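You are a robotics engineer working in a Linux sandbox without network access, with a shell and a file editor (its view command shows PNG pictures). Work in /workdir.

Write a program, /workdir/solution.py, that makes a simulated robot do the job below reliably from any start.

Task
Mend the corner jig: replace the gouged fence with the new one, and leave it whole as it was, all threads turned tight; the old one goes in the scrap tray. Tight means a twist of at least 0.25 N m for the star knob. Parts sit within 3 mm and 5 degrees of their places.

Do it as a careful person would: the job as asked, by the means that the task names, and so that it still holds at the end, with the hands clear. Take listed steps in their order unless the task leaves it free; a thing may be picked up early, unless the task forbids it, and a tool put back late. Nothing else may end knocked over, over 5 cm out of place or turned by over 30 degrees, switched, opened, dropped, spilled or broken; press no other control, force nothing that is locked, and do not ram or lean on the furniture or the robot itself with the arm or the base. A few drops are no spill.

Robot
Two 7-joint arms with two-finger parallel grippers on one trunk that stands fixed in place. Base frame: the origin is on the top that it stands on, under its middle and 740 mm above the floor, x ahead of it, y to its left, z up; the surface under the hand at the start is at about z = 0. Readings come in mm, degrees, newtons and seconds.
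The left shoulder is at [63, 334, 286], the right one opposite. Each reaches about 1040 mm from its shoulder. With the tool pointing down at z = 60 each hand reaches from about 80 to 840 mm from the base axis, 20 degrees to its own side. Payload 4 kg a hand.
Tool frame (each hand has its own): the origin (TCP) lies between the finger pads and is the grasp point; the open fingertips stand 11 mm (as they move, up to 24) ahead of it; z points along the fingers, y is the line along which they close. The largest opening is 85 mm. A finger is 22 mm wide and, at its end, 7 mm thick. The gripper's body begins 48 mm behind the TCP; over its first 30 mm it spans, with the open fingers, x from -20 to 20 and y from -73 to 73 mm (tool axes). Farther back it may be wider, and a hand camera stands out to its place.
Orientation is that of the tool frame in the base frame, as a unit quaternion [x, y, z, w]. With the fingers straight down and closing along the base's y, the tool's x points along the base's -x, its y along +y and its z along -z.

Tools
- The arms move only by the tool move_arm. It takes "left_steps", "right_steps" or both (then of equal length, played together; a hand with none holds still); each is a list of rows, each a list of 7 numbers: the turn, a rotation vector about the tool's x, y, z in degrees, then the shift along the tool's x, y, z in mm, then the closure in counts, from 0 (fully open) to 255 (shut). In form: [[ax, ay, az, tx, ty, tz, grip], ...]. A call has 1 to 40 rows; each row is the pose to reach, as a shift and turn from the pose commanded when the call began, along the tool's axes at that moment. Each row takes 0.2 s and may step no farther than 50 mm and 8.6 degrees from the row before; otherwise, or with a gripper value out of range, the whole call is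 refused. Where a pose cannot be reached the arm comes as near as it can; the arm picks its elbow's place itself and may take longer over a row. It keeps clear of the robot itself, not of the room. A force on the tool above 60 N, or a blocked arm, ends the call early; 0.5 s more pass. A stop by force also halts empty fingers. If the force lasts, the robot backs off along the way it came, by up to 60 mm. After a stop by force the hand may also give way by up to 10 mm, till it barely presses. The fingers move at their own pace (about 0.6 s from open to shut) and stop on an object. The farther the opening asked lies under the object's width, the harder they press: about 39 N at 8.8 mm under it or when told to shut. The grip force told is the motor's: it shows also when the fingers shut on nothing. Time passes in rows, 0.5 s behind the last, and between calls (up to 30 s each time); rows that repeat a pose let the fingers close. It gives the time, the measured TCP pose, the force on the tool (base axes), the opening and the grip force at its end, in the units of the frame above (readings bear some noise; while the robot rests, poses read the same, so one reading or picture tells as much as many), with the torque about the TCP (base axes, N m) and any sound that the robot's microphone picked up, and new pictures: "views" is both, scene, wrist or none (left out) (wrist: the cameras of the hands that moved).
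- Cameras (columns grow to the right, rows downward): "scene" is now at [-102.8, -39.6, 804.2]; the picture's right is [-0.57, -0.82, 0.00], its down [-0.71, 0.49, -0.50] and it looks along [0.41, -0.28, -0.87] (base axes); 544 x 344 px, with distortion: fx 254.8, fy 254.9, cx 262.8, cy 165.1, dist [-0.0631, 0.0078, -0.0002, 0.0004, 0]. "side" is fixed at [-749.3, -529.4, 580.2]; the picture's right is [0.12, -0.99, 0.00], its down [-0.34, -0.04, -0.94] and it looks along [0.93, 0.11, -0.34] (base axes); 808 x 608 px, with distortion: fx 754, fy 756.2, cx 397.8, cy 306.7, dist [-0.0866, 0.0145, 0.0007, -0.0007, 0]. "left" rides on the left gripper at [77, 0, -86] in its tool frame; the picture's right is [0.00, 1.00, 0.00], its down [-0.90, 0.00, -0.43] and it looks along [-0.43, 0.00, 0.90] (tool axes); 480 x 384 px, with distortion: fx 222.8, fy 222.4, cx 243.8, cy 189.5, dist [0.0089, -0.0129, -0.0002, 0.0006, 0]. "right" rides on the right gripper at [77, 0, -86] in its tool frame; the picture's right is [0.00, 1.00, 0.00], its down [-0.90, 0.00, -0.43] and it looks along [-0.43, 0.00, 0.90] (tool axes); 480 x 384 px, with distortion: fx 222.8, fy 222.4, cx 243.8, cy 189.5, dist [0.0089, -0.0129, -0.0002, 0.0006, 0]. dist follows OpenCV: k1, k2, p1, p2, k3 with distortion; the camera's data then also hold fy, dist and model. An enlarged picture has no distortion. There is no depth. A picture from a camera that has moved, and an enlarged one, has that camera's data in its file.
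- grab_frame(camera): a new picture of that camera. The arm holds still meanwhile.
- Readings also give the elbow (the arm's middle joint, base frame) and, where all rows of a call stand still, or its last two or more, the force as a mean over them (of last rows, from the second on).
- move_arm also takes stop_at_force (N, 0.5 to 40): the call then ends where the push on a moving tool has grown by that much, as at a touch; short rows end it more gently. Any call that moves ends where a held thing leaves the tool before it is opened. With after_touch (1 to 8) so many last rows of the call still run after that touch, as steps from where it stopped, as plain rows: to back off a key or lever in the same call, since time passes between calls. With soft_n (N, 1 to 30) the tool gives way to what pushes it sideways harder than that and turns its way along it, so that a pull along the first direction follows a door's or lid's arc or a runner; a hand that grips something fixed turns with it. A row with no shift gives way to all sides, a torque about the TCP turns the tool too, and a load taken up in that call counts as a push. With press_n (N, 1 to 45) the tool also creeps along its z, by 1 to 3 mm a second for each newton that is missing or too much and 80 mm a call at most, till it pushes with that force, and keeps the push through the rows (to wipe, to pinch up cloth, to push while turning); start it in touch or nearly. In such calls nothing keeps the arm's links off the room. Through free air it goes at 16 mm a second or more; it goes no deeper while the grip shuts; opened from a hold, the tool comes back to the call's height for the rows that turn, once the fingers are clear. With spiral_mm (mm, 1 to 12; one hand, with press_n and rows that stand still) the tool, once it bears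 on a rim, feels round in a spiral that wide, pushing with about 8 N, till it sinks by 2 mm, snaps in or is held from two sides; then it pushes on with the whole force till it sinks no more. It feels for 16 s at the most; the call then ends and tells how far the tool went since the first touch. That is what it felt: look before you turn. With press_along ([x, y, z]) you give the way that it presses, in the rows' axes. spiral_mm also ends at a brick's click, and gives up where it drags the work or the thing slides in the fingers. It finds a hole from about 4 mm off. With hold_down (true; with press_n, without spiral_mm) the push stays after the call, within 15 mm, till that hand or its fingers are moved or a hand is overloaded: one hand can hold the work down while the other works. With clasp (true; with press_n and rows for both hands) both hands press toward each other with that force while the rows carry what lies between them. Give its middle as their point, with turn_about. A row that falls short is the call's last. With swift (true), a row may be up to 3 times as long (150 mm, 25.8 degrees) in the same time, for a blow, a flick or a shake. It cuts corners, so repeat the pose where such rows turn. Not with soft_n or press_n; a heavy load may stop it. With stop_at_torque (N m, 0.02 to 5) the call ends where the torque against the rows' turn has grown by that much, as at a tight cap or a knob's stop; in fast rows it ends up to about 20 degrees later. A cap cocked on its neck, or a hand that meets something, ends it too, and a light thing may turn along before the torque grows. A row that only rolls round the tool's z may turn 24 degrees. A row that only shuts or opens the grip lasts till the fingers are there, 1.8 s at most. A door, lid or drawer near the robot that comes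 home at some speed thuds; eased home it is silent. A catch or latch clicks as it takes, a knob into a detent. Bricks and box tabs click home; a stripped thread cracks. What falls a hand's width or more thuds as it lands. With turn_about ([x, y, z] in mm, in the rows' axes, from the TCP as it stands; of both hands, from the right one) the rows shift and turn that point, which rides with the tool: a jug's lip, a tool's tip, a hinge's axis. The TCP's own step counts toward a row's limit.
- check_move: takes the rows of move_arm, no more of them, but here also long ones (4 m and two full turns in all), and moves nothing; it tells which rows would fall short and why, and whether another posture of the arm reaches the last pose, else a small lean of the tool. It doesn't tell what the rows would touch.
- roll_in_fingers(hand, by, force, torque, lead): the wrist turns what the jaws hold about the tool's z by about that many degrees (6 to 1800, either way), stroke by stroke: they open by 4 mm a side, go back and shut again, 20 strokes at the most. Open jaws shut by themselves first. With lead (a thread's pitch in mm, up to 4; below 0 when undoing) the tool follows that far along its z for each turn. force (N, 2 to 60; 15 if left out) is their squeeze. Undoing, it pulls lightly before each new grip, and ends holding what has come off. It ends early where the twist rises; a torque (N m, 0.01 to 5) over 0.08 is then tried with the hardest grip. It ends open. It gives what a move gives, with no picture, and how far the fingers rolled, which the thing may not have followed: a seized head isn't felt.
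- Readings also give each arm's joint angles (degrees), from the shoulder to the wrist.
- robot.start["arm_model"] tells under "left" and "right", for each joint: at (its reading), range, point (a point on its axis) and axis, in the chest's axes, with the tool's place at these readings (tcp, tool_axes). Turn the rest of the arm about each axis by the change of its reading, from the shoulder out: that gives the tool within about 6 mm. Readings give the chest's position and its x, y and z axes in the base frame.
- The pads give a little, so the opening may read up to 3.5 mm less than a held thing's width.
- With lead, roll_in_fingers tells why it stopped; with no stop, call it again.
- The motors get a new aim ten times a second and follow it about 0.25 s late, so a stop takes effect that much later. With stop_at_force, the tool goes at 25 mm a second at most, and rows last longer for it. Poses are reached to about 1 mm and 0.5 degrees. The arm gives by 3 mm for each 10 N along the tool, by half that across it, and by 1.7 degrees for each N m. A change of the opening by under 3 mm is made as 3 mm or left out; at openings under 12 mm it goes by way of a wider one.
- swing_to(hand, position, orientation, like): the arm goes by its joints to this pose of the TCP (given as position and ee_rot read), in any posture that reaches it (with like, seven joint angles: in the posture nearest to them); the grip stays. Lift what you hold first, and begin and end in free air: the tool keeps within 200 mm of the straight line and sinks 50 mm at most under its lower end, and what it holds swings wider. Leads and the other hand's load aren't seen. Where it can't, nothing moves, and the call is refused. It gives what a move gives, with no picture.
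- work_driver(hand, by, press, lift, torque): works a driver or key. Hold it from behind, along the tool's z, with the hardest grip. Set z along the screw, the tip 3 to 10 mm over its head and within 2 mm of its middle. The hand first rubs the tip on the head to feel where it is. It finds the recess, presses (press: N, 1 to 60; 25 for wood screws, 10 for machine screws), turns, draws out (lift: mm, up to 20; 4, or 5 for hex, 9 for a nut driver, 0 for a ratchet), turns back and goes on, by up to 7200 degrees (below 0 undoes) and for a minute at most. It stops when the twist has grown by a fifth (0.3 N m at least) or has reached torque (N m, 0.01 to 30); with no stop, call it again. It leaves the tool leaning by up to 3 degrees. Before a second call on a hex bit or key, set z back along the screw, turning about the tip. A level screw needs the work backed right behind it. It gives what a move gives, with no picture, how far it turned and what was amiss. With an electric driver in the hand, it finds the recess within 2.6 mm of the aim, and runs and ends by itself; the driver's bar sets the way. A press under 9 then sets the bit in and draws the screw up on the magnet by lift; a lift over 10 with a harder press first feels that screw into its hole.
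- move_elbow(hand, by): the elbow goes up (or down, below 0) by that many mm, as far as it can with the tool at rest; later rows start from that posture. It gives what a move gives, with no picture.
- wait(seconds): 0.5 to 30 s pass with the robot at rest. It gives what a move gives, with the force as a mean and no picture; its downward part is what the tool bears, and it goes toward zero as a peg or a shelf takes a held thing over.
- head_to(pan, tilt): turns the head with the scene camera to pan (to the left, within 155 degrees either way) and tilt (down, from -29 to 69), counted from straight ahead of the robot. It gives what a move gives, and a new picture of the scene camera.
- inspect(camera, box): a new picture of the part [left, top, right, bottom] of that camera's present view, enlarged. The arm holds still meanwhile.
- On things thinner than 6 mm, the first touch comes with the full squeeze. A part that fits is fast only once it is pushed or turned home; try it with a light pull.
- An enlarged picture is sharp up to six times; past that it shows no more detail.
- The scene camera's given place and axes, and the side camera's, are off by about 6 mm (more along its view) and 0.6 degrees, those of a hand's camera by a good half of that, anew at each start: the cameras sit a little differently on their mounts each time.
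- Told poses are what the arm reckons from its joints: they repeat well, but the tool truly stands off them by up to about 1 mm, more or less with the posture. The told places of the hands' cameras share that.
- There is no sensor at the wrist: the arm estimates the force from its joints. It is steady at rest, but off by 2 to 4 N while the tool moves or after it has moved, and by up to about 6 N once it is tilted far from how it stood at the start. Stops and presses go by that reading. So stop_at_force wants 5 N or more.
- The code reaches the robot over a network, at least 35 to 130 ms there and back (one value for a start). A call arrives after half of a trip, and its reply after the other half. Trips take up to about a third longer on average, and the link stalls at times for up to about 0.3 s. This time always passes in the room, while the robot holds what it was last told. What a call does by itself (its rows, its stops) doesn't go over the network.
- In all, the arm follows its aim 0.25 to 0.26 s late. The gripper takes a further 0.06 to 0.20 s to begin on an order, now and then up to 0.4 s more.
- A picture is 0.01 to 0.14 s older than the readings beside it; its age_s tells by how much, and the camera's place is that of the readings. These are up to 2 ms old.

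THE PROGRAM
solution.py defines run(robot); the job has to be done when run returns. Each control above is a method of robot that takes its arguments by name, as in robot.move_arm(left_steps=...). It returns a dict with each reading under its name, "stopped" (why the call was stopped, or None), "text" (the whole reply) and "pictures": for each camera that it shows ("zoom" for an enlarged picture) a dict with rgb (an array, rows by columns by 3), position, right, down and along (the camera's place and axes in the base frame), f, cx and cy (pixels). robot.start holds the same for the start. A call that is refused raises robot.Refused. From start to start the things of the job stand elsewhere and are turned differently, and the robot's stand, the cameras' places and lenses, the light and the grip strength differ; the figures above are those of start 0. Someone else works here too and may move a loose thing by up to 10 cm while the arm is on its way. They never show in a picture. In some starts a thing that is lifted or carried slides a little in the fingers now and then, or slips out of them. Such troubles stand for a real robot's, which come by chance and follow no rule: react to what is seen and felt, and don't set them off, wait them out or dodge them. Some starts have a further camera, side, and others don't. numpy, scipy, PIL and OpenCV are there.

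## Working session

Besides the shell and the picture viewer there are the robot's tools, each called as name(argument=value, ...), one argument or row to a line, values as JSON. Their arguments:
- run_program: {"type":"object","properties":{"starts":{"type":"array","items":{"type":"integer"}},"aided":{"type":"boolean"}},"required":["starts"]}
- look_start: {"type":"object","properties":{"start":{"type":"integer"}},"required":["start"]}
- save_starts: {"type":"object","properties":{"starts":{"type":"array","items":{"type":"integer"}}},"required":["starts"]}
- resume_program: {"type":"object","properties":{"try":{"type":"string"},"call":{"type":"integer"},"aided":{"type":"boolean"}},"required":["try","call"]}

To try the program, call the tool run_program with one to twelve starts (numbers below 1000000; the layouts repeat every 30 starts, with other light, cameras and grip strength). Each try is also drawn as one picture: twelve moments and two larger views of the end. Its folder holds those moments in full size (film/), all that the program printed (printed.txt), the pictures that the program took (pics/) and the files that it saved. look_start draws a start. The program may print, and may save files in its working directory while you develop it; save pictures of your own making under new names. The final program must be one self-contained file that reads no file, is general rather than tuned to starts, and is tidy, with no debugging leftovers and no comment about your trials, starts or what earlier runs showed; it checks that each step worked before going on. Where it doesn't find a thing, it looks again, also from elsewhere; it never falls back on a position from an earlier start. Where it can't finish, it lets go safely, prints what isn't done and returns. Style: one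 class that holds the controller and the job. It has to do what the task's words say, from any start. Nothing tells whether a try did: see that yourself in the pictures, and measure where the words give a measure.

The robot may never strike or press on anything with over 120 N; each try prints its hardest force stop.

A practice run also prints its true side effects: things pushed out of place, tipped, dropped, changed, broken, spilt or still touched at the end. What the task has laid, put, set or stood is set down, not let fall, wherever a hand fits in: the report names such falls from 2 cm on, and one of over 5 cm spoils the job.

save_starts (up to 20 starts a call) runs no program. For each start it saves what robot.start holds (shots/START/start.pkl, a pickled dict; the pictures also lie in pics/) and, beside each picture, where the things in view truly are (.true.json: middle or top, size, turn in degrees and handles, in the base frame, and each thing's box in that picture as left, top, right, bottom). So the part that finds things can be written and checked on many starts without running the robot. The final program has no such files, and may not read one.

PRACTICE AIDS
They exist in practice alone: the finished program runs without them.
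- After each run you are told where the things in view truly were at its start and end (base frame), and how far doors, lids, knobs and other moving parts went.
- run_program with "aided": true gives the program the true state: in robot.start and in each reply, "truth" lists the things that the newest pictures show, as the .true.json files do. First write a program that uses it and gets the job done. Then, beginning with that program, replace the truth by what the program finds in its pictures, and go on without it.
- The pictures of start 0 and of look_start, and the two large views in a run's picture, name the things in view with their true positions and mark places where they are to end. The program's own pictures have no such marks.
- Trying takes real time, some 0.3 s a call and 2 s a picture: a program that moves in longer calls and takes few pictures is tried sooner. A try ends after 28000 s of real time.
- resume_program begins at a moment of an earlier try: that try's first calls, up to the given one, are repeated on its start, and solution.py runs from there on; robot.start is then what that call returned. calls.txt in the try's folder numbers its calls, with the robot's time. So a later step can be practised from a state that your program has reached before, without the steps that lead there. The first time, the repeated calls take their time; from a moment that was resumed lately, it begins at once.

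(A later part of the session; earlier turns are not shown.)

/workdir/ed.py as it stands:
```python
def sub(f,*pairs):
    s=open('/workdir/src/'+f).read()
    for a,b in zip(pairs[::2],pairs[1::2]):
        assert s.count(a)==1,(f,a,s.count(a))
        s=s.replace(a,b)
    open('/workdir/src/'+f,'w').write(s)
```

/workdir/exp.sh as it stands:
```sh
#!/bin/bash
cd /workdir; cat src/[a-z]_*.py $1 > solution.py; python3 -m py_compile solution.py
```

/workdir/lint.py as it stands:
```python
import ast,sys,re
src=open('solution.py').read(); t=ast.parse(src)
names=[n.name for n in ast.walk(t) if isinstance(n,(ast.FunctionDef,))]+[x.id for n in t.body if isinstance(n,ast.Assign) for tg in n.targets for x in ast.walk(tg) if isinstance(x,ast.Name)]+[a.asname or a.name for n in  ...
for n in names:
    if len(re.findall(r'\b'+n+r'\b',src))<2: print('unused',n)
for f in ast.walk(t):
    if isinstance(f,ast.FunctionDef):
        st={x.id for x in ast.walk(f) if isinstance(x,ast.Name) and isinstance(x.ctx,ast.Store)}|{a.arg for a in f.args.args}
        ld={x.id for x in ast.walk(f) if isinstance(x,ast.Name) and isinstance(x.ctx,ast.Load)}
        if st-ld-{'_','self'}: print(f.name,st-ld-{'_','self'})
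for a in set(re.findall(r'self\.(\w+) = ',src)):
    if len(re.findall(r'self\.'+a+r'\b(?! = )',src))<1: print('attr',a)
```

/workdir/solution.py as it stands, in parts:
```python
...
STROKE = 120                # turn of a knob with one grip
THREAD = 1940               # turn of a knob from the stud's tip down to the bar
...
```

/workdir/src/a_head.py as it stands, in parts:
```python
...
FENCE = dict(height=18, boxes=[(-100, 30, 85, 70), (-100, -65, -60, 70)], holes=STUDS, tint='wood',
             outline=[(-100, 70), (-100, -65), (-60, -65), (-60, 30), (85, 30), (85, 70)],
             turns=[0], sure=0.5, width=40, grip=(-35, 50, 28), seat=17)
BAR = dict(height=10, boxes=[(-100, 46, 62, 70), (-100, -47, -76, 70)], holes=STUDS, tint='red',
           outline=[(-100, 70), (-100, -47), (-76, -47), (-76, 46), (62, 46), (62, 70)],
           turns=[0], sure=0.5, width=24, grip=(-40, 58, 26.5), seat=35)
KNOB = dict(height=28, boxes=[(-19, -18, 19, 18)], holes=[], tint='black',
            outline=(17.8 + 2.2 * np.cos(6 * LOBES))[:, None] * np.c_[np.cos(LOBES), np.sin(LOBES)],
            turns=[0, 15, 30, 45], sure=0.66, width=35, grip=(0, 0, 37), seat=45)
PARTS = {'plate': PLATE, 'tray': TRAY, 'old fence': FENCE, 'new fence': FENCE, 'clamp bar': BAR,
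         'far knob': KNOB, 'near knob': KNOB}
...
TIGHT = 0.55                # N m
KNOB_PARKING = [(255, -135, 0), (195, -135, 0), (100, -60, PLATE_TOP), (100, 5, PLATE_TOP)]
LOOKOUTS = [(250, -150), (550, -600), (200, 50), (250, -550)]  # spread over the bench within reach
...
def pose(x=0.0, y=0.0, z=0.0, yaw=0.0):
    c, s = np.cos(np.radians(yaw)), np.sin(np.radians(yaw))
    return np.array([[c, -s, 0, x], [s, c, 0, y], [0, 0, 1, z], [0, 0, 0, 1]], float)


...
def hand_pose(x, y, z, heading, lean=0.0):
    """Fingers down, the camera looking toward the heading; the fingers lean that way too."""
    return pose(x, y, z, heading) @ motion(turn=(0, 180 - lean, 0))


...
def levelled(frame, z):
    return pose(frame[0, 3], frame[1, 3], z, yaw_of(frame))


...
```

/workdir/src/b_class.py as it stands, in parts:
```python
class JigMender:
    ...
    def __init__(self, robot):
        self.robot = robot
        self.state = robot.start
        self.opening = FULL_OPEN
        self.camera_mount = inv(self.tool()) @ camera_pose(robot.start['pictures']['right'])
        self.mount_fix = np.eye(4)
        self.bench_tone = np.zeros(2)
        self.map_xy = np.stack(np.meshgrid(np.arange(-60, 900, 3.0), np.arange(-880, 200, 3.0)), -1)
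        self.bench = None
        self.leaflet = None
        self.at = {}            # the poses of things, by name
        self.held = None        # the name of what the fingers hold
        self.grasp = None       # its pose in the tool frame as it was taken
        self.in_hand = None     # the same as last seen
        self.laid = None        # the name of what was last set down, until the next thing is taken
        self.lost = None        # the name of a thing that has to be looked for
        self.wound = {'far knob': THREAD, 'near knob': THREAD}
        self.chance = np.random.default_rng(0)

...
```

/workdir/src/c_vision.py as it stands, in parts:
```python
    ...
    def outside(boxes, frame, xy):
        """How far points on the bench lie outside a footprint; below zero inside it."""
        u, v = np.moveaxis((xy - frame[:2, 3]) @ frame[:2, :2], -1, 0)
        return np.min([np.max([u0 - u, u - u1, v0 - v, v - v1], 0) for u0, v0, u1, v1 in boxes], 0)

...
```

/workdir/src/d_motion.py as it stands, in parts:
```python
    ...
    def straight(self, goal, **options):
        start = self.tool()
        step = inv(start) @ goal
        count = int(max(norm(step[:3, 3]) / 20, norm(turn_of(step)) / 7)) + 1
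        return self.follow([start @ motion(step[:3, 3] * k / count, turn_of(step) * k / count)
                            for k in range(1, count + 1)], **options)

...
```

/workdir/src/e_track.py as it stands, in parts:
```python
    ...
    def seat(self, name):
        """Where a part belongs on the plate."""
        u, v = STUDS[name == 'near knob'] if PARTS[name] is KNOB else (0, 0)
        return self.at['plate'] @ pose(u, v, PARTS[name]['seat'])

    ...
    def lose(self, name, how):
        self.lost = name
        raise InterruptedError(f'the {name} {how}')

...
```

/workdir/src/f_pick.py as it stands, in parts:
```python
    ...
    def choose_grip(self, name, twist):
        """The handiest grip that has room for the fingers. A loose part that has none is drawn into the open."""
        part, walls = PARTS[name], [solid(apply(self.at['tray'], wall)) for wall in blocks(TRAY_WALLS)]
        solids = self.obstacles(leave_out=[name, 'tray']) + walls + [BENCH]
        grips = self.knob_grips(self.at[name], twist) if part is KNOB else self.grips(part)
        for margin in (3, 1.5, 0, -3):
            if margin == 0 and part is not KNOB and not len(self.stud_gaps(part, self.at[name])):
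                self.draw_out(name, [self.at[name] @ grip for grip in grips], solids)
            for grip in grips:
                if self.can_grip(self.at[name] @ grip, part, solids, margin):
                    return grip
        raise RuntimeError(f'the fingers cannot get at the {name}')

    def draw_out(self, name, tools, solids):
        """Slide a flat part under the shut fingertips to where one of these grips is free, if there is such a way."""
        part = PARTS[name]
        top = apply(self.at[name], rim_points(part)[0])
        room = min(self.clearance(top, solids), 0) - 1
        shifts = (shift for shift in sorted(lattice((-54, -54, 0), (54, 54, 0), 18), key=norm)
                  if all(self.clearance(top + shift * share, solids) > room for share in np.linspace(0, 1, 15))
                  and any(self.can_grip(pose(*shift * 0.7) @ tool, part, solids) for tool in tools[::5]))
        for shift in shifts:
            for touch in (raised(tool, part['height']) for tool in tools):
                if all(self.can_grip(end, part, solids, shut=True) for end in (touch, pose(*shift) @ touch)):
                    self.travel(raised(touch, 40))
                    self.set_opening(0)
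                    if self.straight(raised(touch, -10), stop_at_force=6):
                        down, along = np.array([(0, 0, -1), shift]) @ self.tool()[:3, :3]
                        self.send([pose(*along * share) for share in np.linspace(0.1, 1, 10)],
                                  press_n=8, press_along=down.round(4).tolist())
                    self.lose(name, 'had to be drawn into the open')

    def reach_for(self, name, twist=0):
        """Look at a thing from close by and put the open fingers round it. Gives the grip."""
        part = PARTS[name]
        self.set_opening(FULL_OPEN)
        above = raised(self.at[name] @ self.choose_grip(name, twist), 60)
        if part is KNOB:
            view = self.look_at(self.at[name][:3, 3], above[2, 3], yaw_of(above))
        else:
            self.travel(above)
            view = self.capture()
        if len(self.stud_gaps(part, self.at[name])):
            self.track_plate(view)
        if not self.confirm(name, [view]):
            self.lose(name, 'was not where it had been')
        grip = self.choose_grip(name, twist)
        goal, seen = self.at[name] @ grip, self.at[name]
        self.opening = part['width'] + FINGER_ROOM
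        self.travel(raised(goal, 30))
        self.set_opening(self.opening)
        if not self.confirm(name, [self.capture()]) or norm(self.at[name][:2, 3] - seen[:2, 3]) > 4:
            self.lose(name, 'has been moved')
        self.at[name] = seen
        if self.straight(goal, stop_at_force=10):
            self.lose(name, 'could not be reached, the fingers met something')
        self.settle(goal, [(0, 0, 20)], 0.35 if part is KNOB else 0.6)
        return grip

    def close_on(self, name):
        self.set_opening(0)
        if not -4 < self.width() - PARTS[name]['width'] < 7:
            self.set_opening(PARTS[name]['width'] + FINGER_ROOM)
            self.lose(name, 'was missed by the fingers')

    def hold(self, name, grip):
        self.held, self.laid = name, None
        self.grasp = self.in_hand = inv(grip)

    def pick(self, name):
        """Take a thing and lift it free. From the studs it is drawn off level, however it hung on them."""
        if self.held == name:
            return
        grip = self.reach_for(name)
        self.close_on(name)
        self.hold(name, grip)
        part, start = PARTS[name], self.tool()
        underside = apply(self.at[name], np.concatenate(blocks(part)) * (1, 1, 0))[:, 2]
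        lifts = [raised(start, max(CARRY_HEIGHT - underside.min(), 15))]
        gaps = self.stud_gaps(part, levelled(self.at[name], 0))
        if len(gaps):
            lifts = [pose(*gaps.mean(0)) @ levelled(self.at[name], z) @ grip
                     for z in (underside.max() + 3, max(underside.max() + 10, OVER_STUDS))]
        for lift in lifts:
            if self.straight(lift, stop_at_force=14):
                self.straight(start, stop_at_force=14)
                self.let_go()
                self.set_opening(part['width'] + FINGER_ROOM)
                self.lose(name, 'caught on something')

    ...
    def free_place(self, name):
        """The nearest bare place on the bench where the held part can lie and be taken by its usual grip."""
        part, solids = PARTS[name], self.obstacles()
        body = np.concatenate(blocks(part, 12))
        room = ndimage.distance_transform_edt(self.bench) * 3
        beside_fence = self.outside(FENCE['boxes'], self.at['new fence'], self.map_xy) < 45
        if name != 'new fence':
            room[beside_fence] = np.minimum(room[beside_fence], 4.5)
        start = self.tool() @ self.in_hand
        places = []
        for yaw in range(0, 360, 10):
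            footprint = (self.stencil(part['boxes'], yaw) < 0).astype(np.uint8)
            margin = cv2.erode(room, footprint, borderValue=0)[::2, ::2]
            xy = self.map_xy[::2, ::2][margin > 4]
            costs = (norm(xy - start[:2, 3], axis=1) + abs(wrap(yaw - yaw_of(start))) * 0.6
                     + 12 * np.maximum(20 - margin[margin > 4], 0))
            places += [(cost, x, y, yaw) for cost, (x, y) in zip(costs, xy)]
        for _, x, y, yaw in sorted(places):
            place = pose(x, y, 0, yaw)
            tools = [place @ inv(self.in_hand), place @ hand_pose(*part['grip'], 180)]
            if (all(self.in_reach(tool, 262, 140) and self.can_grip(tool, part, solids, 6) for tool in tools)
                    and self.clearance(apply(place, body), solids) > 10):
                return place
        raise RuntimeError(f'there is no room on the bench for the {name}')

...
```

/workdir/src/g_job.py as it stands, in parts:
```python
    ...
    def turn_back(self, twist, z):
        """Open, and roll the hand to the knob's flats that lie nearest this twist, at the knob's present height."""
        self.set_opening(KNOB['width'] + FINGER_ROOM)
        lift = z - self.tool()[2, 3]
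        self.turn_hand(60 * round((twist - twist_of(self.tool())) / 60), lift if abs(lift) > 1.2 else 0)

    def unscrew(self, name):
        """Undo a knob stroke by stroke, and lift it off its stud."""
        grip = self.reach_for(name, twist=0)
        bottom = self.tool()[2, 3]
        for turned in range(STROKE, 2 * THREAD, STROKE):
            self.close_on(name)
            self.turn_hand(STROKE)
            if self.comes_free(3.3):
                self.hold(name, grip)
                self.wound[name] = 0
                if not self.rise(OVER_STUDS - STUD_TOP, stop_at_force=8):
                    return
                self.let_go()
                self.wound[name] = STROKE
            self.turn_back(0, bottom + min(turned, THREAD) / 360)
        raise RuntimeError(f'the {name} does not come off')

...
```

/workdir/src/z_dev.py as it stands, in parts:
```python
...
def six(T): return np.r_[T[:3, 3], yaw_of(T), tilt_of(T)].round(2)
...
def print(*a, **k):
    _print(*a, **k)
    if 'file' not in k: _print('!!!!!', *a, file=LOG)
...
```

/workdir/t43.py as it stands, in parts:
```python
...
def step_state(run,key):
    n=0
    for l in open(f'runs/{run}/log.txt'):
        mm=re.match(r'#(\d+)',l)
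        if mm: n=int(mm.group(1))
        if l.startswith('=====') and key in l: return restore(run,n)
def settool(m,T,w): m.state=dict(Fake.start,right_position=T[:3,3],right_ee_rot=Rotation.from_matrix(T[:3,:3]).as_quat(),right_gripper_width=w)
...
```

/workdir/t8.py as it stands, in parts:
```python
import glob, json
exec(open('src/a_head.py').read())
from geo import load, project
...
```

View /workdir/v/m.png

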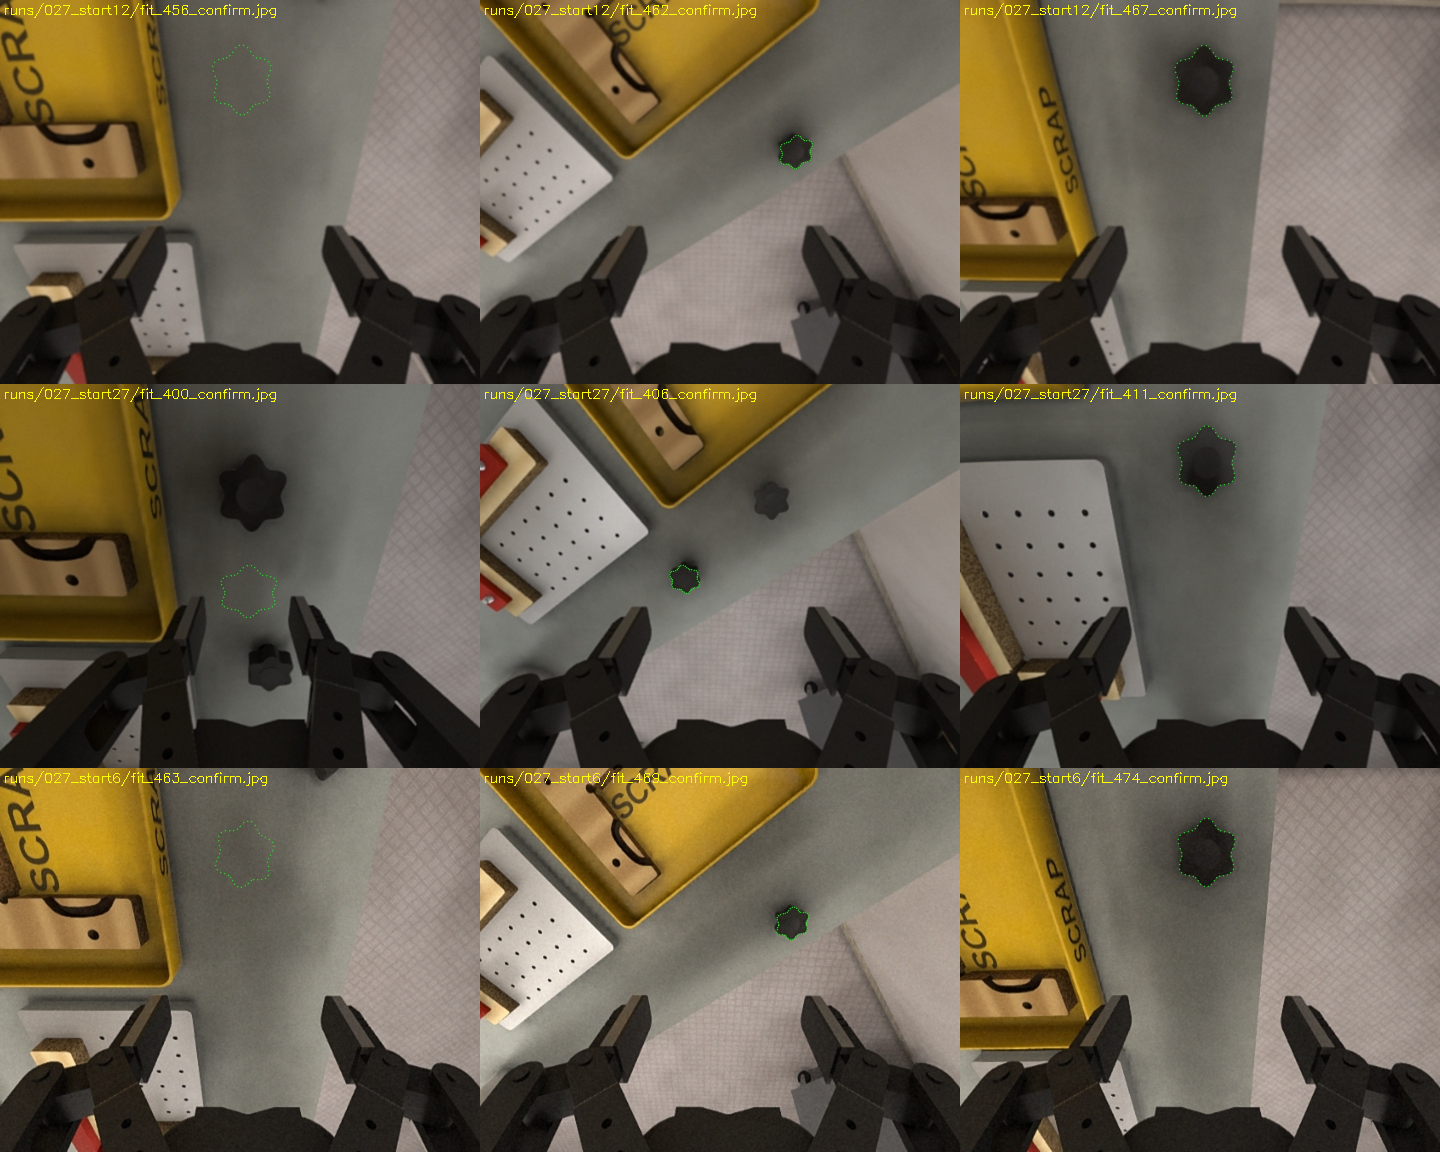

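```bash
cd /workdir && n=$(grep -n "DROP new" runs/027_start22/log.txt | cut -d: -f1); sed -n "$n,$((n+95))p" runs/027_start22/log.txt | grep -v -E "spot|grab_frame" | cut -c1-190 | head -64
```

```text
DROP new fence 14 17
#325 t513 move 8x [  0.3   0.   -4.6 142.7  63.   -0.8  99. ]  -> [ 442.4 -371.2  103.2] h134.4 l0.1 F [-0.3, 0.5, -1.4] w 52.4 J [ -4  27   3 115 -38] 
      TRUTH new fence [(423.0, -359.0, 19.0, -44.0, 0)]
!!!!! the new fence was dropped on purpose; trying again
#326 t513 move 1x [ -0.   -0.   -0.   -0.    0.  -11.8 100. ]  -> [ 441.8 -371.1  115. ] h134.4 l0.1 F [-0.1, -0.8, -3.4] w 52.4 J [ -4  26   3 114 -38] 
#327 t515 move 1x [0. 0. 0. 0. 0. 0. 0.]  -> [ 441.8 -371.1  114.9] h134.4 l0.1 F [-0.3, -0.4, -3.4] w 85.1 J [ -4  26   3 114 -38] 
#328 t516 move 5x [  0.1  -0.1  14.3   0.7  24.7 -75.1   0. ]  -> [ 424.6 -389.2  189.8] h120.2 l0.5 F [-0.9, 0.0, -1.2] w 85.1 J [ -4  16   7 111 -47] 
#330 t520 move 16x [ -0.5  -0.1 -99.9   7.8   6.6  -0.3   0. ]  -> [ 423.3 -398.9  190.4] h-140.1 l0.4 F [-1.4, 0.0, -2.4] w 85.1 J [-20  17 -12 110  46] 
   confirm new fence centre [ 423.21 -358.72   18.64] [-43.49   0.36] share 1.00 
#332 t527 move 1x [0. 0. 0. 0. 0. 0. 0.]  -> [ 423.3 -398.8  190.3] h-140.2 l0.4 F [-1.1, 0.1, -2.3] w 85.1 J [-20  17 -12 110  46] 
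#333 t531 move 13x [  0.4  -0.4  83.3  70.  -64.1  94.2   0. ]  -> [ 435.3 -304.8   95.1] h136.6 l0.6 F [-1.1, 0.4, -0.3] w 85.1 J [  9  27   7 117 -41] 
#334 t532 move 1x [  0.   0.   0.   0.   0.   0. 255.]  -> [ 435.4 -304.9   95.2] h136.6 l0.6 F [-1.3, 0.3, -0.4] w 0.0 J [  9  27   7 117 -41] 
#335 t535 move 3x [ -0.2   0.3   0.1   1.3  -0.2  49.7 255. ] {'stop_at_force': 6} -> [ 435.5 -305.    52.3] h136.6 l0.7 F [-1.2, 0.5, 1.4] w 0.0 J [  8  33   6 119 -40] stopped in row 3 (ri
#336 t538 move 10x [  0.    0.    0.  -13.1  12.4   0.2 255. ] {'press_n': 8} -> [ 421.9 -305.3   52.1] h136.5 l0.1 F [2.2, 0.7, 7.9] w 0.0 J [  8  32   6 122 -40] 
      TRUTH new fence [(419.0, -359.0, 19.0, -43.0, 0)]
      TRUTH clamp bar [(401.0, -327.0, 5.0, -30.0, 0)]
!!!!! the new fence had to be drawn into the open; trying again
#337 t539 move 4x [  0.   -0.   -0.    0.1  -0.  -62.9 255. ]  -> [ 418.1 -305.6  111.3] h136.5 l0.4 F [-0.5, -0.3, -2.8] w 0.0 J [ 10  24   8 119 -42] 
#338 t540 move 1x [0. 0. 0. 0. 0. 0. 0.]  -> [ 418.4 -305.5  111.3] h136.5 l0.4 F [-0.7, -0.6, -3.0] w 85.1 J [ 10  24   8 119 -42] 
#339 t542 move 5x [  0.4   0.2   6.4  12.3  14.1 -78.7   0. ]  -> [ 418.1 -324.5  189.5] h130.2 l0.1 F [0.1, 1.2, -1.6] w 85.1 J [ 10  15  11 113 -46] 
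#341 t546 move 16x [  0.1  -0.1 -99.9   7.9   6.6  -0.5   0. ]  -> [ 418.5 -334.4  190.5] h-129.9 l0.3 F [-1.3, 0.4, -2.7] w 85.1 J [ -7  16  -7 112  48] 
   confirm new fence centre [ 419.39 -358.75   19.05] [-43.19   0.23] share 0.92 
#343 t551 move 1x [0. 0. 0. 0. 0. 0. 0.]  -> [ 418.5 -334.4  190.5] h-130.1 l0.3 F [-1.2, 0.2, -2.8] w 85.1 J [ -7  16  -7 112  48] 
#344 t556 move 15x [ 0.5  0.4 93.1 31.3 -8.7 94.1  0. ]  -> [ 431.6 -305.    96.1] h136.8 l0.4 F [-1.4, 0.7, 0.5] w 85.1 J [ 13  27  13 118 -36] 
#345 t557 move 1x [  0.   0.   0.   0.   0.   0. 255.]  -> [ 431.8 -304.9   96.2] h136.9 l0.4 F [-1.6, 0.7, 0.3] w 0.0 J [ 13  27  13 118 -36] 
#346 t560 move 3x [ -0.1   0.1   0.1   0.3   0.6  50.  255. ] {'stop_at_force': 6} -> [ 431.7 -305.1   51.9] h136.9 l0.4 F [1.1, -0.7, -0.2] w 0.0 J [ 12  33  11 120 -34] stopped in row 3 (r
#347 t562 move 10x [  0.    0.    0.  -13.1  12.3  -0.1 255. ] {'press_n': 8} -> [ 417.9 -305.4   52.1] h136.8 l1.0 F [5.6, 0.8, 8.2] w 0.0 J [ 11  31  10 124 -33] 
      TRUTH new fence [(416.0, -359.0, 19.0, -43.0, 0)]
      TRUTH clamp bar [(397.0, -327.0, 5.0, -30.0, 0)]
!!!!! the new fence had to be drawn into the open; trying again
#348 t564 move 4x [  0.   -0.    0.    0.4  -1.  -62.9 255. ]  -> [ 414.3 -305.5  109.8] h136.9 l0.4 F [1.6, -0.6, -2.7] w 0.0 J [ 14  23  14 121 -36] 
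      TRUTH new fence [(415.0, -359.0, 19.0, -43.0, 0)]
#349 t565 move 1x [0. 0. 0. 0. 0. 0. 0.]  -> [ 414.5 -305.6  109.7] h136.9 l0.4 F [1.7, -0.4, -2.6] w 85.1 J [ 14  24  14 121 -36] 
#350 t566 move 5x [ -0.4   0.    6.8  12.4  13.3 -80.4   0. ]  -> [ 414.4 -323.4  190.3] h129.9 l0.2 F [-0.6, -0.6, -3.4] w 85.1 J [ 16  15  19 114 -44] 
#352 t570 move 16x [  -0.1   -0.2 -100.1    8.6    7.5    0.3    0. ]  -> [ 413.7 -335.2  189.7] h-129.9 l0.2 F [-0.1, 0.0, -1.0] w 85.1 J [ -1  15   0 113  51] 
   confirm new fence centre [ 415.28 -358.36   19.08] [-43.04   0.13] share 0.97 
#354 t576 move 1x [0. 0. 0. 0. 0. 0. 0.]  -> [ 413.7 -335.1  189.6] h-129.9 l0.2 F [-0.1, 0.2, -0.9] w 85.1 J [ -1  15   0 113  51] 
#355 t580 move 14x [ -9.3  -9.5 -86.5  32.6 -13.9  89.7   0. ]  -> [ 423.7 -301.    99.6] h-43.1 l11.7 F [0.7, 1.5, -1.1] w 85.1 J [  3  24 -12 126  94] 
   confirm new fence centre [ 415.92 -358.52   19.08] [-42.91   0.12] share 1.00 
#357 t581 move 3x [ 0.1 -0.5 -0.2  5.1 -0.  29.4 91. ]  -> [ 424.3 -302.    70.4] h-42.7 l12.3 F [0.7, -1.0, 0.2] w 55.1 J [  7  28  -7 128  88] 
#358 t582 move 1x [ 0.  0.  0.  0.  0.  0. 91.]  -> [ 424.4 -302.1   70.7] h-42.7 l12.3 F [0.8, -1.0, 0.2] w 55.1 J [  7  28  -7 128  88] 
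   confirm new fence centre [ 416.   -358.3    19.08] [-42.91   0.12] share 1.00 
#360 t584 move 2x [-0.2  0.2  0.2  6.9  0.5 30.1 91. ] {'stop_at_force': 10} -> [ 424.1 -301.6   39.2] h-42.8 l12.3 F [0.7, -0.5, -0.8] w 55.1 J [ 12  33  -1 129  82] 
#361 t585 move 1x [  0.   0.   0.   0.   0.   0. 255.]  -> [ 424.9 -300.4   41.1] h-42.8 l12.2 F [0.3, 1.2, 1.5] w 39.9 J [ 12  32  -1 129  83] 
      TRUTH new fence [(416.0, -358.0, 19.0, -43.0, 0)]
#362 t587 move 2x [ -0.    0.    0.   -7.2   0.1 -33.4 255. ] {'stop_at_force': 14} -> [ 424.2 -301.5   73.1] h-42.8 l12.1 F [-0.9, -0.3, -3.6] w 39.9 J [  8  27  -7 128  90] 
      TRUTH new fence [(416.0, -359.0, 51.0, -43.0, 0)]
#363 t592 move 11x [ -4.8   0.1 -22.3 139.4  20.6 -30.6 255. ]  -> [ 333.8 -188.7   74.3] h-20.2 l12.1 F [-0.5, -0.5, -1.0] w 39.9 J [ 30  23  -9 137  76] 
      TRUTH new fence [(348.0, -245.0, 52.0, -21.0, 0)]
   grip new fence centre [ 348.57 -244.59   52.09] [-20.44   0.24] share 0.94 [  -5.16    0.25    4.25 -179.72   12.35]
#365 t593 move 1x [  0.1  -0.3  -0.4   0.9  -0.9  -0.2 255. ]  -> [ 333.3 -189.7   73.4] h-19.7 l12.6 F [-0.4, 0.0, -0.7] w 39.9 J [ 32  23  -8 138  75] 
      TRUTH new fence [(348.0, -246.0, 52.0, -20.0, 0)]
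#366 t596 move 3x [  0.1   0.2   0.1  11.3   0.2  46.9 255. ] {'stop_at_force': 7} -> [ 332.5 -189.    30.9] h-19.8 l12.5 F [-1.1, 2.1, -2.3] w 39.9 J [ 48  32  14 140  59] stopped in row 3 
      TRUTH new fence [(347.0, -245.0, 9.0, -20.0, 0)]
#367 t596 move 1x [ 0.  0.  0.  0.  0.  0. 94.]  -> [ 332.5 -189.1   30.8] h-19.8 l12.5 F [-0.9, 2.0, -2.0] w 53.2 J [ 48  32  14 140  59] 
      TRUTH new fence [(347.0, -246.0, 9.0, -20.0, 0)]
#368 t598 move 3x [ -0.   -0.    0.   -8.9   0.1 -40.2  94. ]  -> [ 332.6 -189.6   72. ] h-19.9 l12.5 F [-1.9, -0.6, -1.5] w 53.2 J [ 31  24  -9 138  73] 
!!!!! the new fence had to be laid down for a better grip; trying again
#369 t599 move 1x [0. 0. 0. 0. 0. 0. 0.]  -> [ 332.5 -189.8   72.2] h-19.9 l12.2 F [-0.9, 0.2, -1.0] w 85.1 J [ 30  24 -10 138  74] 
#370 t604 move 20x [ 18.2   4.2 137.4  -6.8   0.8 -11.    0. ]  -> [ 337.6 -189.3   84.4] h-158.5 l2.9 F [-0.2, 0.7, -0.7] w 85.1 J [ 31  24   6 127   0] 
#371 t606 move 7x [ 1.1  2.8 41.4 -0.2  1.5 -3.6  0. ]  -> [ 337.2 -191.4   87.2] h160.2 l0.3 F [0.2, -0.4, -1.4] w 85.1 J [ 42  23  20 130 -30] 
   confirm new fence centre [ 347.38 -245.07    9.  ] [-19.98   0.  ] share 1.00 
#373 t607 move 3x [ 0.2 -0.3  0.2  0.3 -0.6 29.2 91. ]  -> [ 338.5 -190.9   58.3] h160.0 l0.2 F [-1.7, 0.6, -0.3] w 55.1 J [ 38  28  15 131 -27] 
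#374 t608 move 1x [ 0.  0.  0.  0.  0.  0. 91.]  -> [ 338.5 -190.8   58.5] h160.0 l0.2 F [-1.7, 0.7, -0.2] w 55.1 J [ 38  28  15 131 -27] 
```

```bash
cd /workdir && python3 - <<'E'
from ed import sub
sub('a_head.py', "[(255, -135, 0), (195, -135, 0),", "[(230, -135, 0), (175, -135, 0),")
sub('b_class.py', "        self.lost = None  ", "        self.blocked = False    # whether the fingers met something on their last way down\n        self.lost = None  ")
sub('f_pick.py', "press_n=8, press_along=down", "press_n=12, press_along=down",
'''        for margin in (3, 1.5, 0, -3):
''', '''        if self.blocked and part is not KNOB:
            self.chance.shuffle(grips)
        for margin in (3, 1.5, 0, -3):
''',
'''        if self.straight(goal, stop_at_force=10):
            self.lose(name, 'could''', '''        self.blocked = bool(self.straight(goal, stop_at_force=10))
        if self.blocked:
            self.lose(name, 'could''',
'''        beside_fence = self.outside(FENCE['boxes'], self.at['new fence'], self.map_xy) < 45
        if name != 'new fence':
            room[beside_fence] = np.minimum(room[beside_fence], 4.5)
''', '''        for other in {'new fence', 'far knob', 'near knob'} - {name}:
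            beside = self.outside(PARTS[other]['boxes'], self.at[other], self.map_xy) < 45
            room[beside] = np.minimum(room[beside], 4.5)
''')
E
cat > t52.py <<'E'
from t48 import *
for d in sorted(glob.glob('runs/02[124]_*')):
    run=d[5:]; m=step_state(run,'take off the clamp'); P=m.at['plate']; m.lost=None
    for name,k in (('far knob',0),('near knob',1)):
        m.at[name]=P@pose(*KNOB_PARKING[k])
    g=hand_pose(*BAR['grip'],180); m.hold('clamp bar',g); settool(m,levelled(m.seat('clamp bar'),75)@g,24)
    old=step_state(run,'scrap the').at['clamp bar']; t=time.time()
    new_=m.free_place('clamp bar'); d=min(m.outside(BAR['boxes'],new_,m.at[n][:2,3]) for n in ('far knob','near knob'))
    print(run,six(inv(P)@old)[[0,1,3]].round(),six(inv(P)@new_)[[0,1,3]].round(),'knob dist',round(d),f'{time.time()-t:.1f}s')
E
python3 t52.py
```

```text
021_start10 [  6. -94. 145.] [   8. -213.  -35.] knob dist 90 2.8s
021_start11 [ 37. -98. 145.] [  24. -204.  -25.] knob dist 56 1.0s
021_start12 [-78.  67.  -5.] [-78.  67.  -5.] knob dist 226 0.9s
021_start13 [-126.   25.   45.] [-80. -81. 135.] knob dist 118 1.1s
021_start18 [-68.  67.  -5.] [-69.  67.  -5.] knob dist 226 0.8s
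021_start19 [-88.  72.  15.] [-88.  71.  15.] knob dist 277 0.9s
021_start2 [-72.  62.  -6.] [-72.  63.  -5.] knob dist 219 0.9s
021_start20 [-64.  63.  -5.] [-64.  63.  -5.] knob dist 222 0.9s
021_start21 [-72.  63.  -5.] [-72.  63.  -5.] knob dist 221 0.8s
021_start22 [-74.  76.   5.] [-75.  75.   5.] knob dist 277 1.0s
021_start23 [ 25. -95. 145.] [  29. -192.  -15.] knob dist 64 0.9s
021_start5 [ -4. -98. 145.] [  -3. -191.  -15.] knob dist 96 1.2s
022_start23 [  64. -192.  -15.] [  29. -192.  -15.] knob dist 64 2.6s
022_start24 [  38. -182.   -5.] [  37. -183.   -5.] knob dist 71 1.8s
022_start25 [-77.  59.  -5.] [-77.  58.  -5.] knob dist 218 0.9s
022_start26 [  21. -190.  -16.] [  23. -190.  -15.] knob dist 70 2.3s
022_start27 [-74.  62.  -5.] [-73.  62.  -5.] knob dist 221 0.8s
022_start28 [-64.  63.  -5.] [-64.  63.  -5.] knob dist 222 0.8s
022_start29 [   7. -213.  -35.] [   7. -213.  -35.] knob dist 90 0.9s
022_start31 [  27. -193.  -15.] [  27. -193.  -15.] knob dist 65 0.8s
022_start32 [-74.  64.  -5.] [-73.  63.  -5.] knob dist 221 0.9s
022_start36 [-69.  59.  -5.] [-69.  59.  -5.] knob dist 219 0.8s
022_start39 [-162.   66.    5.] [-162.   67.    5.] knob dist 275 1.7s
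022_start9 [-159.   63.    5.] [-158.   63.    5.] knob dist 274 1.2s
024_start43 [-135.   25.   45.] [-135.   25.   45.] knob dist 285 1.1s
024_start46 [  27. -193.  -16.] [  27. -193.  -16.] knob dist 65 2.8s
024_start53 [  63. -191.  -15.] [  16. -205.  -25.] knob dist 60 3.3s
024_start54 [  30. -191.  -15.] [  29. -191.  -15.] knob dist 65 1.1s
024_start60 [  37. -183.   -5.] [  37. -183.   -5.] knob dist 71 2.1s
024_start61 [   8. -213.  -35.] [   9. -212.  -35.] knob dist 89 1.0s
024_start64 [  30. -192.  -15.] [  28. -192.  -15.] knob dist 65 0.9s
024_start66 [-74.  62.  -5.] [-74.  62.  -5.] knob dist 221 0.9s
024_start67 [-126.   34.   55.] [-127.   34.   55.] knob dist 297 1.8s
024_start68 [   5. -192.  -15.] [   5. -191.  -15.] knob dist 88 3.0s
024_start69 [-153.   60.    5.] [-153.   60.    5.] knob dist 267 1.5s
024_start71 [  88. -193.  -15.] [  37. -184.   -5.] knob dist 71 1.0s
```

```bash
cd /workdir && python3 - <<'E'
from ed import sub
sub('f_pick.py', "        if self.blocked and part is not KNOB:\n", "        if self.blocked:\n")
sub('g_job.py', '''        for turned in range(STROKE, 2 * THREAD, STROKE):
            self.close_on(name)
''', '''        for turned in range(0, 2 * THREAD, STROKE):
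            self.turn_back(0, bottom + min(turned, THREAD) / 360)
            self.close_on(name)
''', '''                self.wound[name] = STROKE
            self.turn_back(0, bottom + min(turned, THREAD) / 360)
''', '''                self.wound[name] = STROKE
''', "        grip = self.reach_for(name, twist=0)\n", "        grip = self.reach_for(name)\n")
E
./build.sh final && python3 lint.py && awk 'length>120' solution.py; ./exp.sh e11.py
```

```text
1261 solution.py
unused __init__
```

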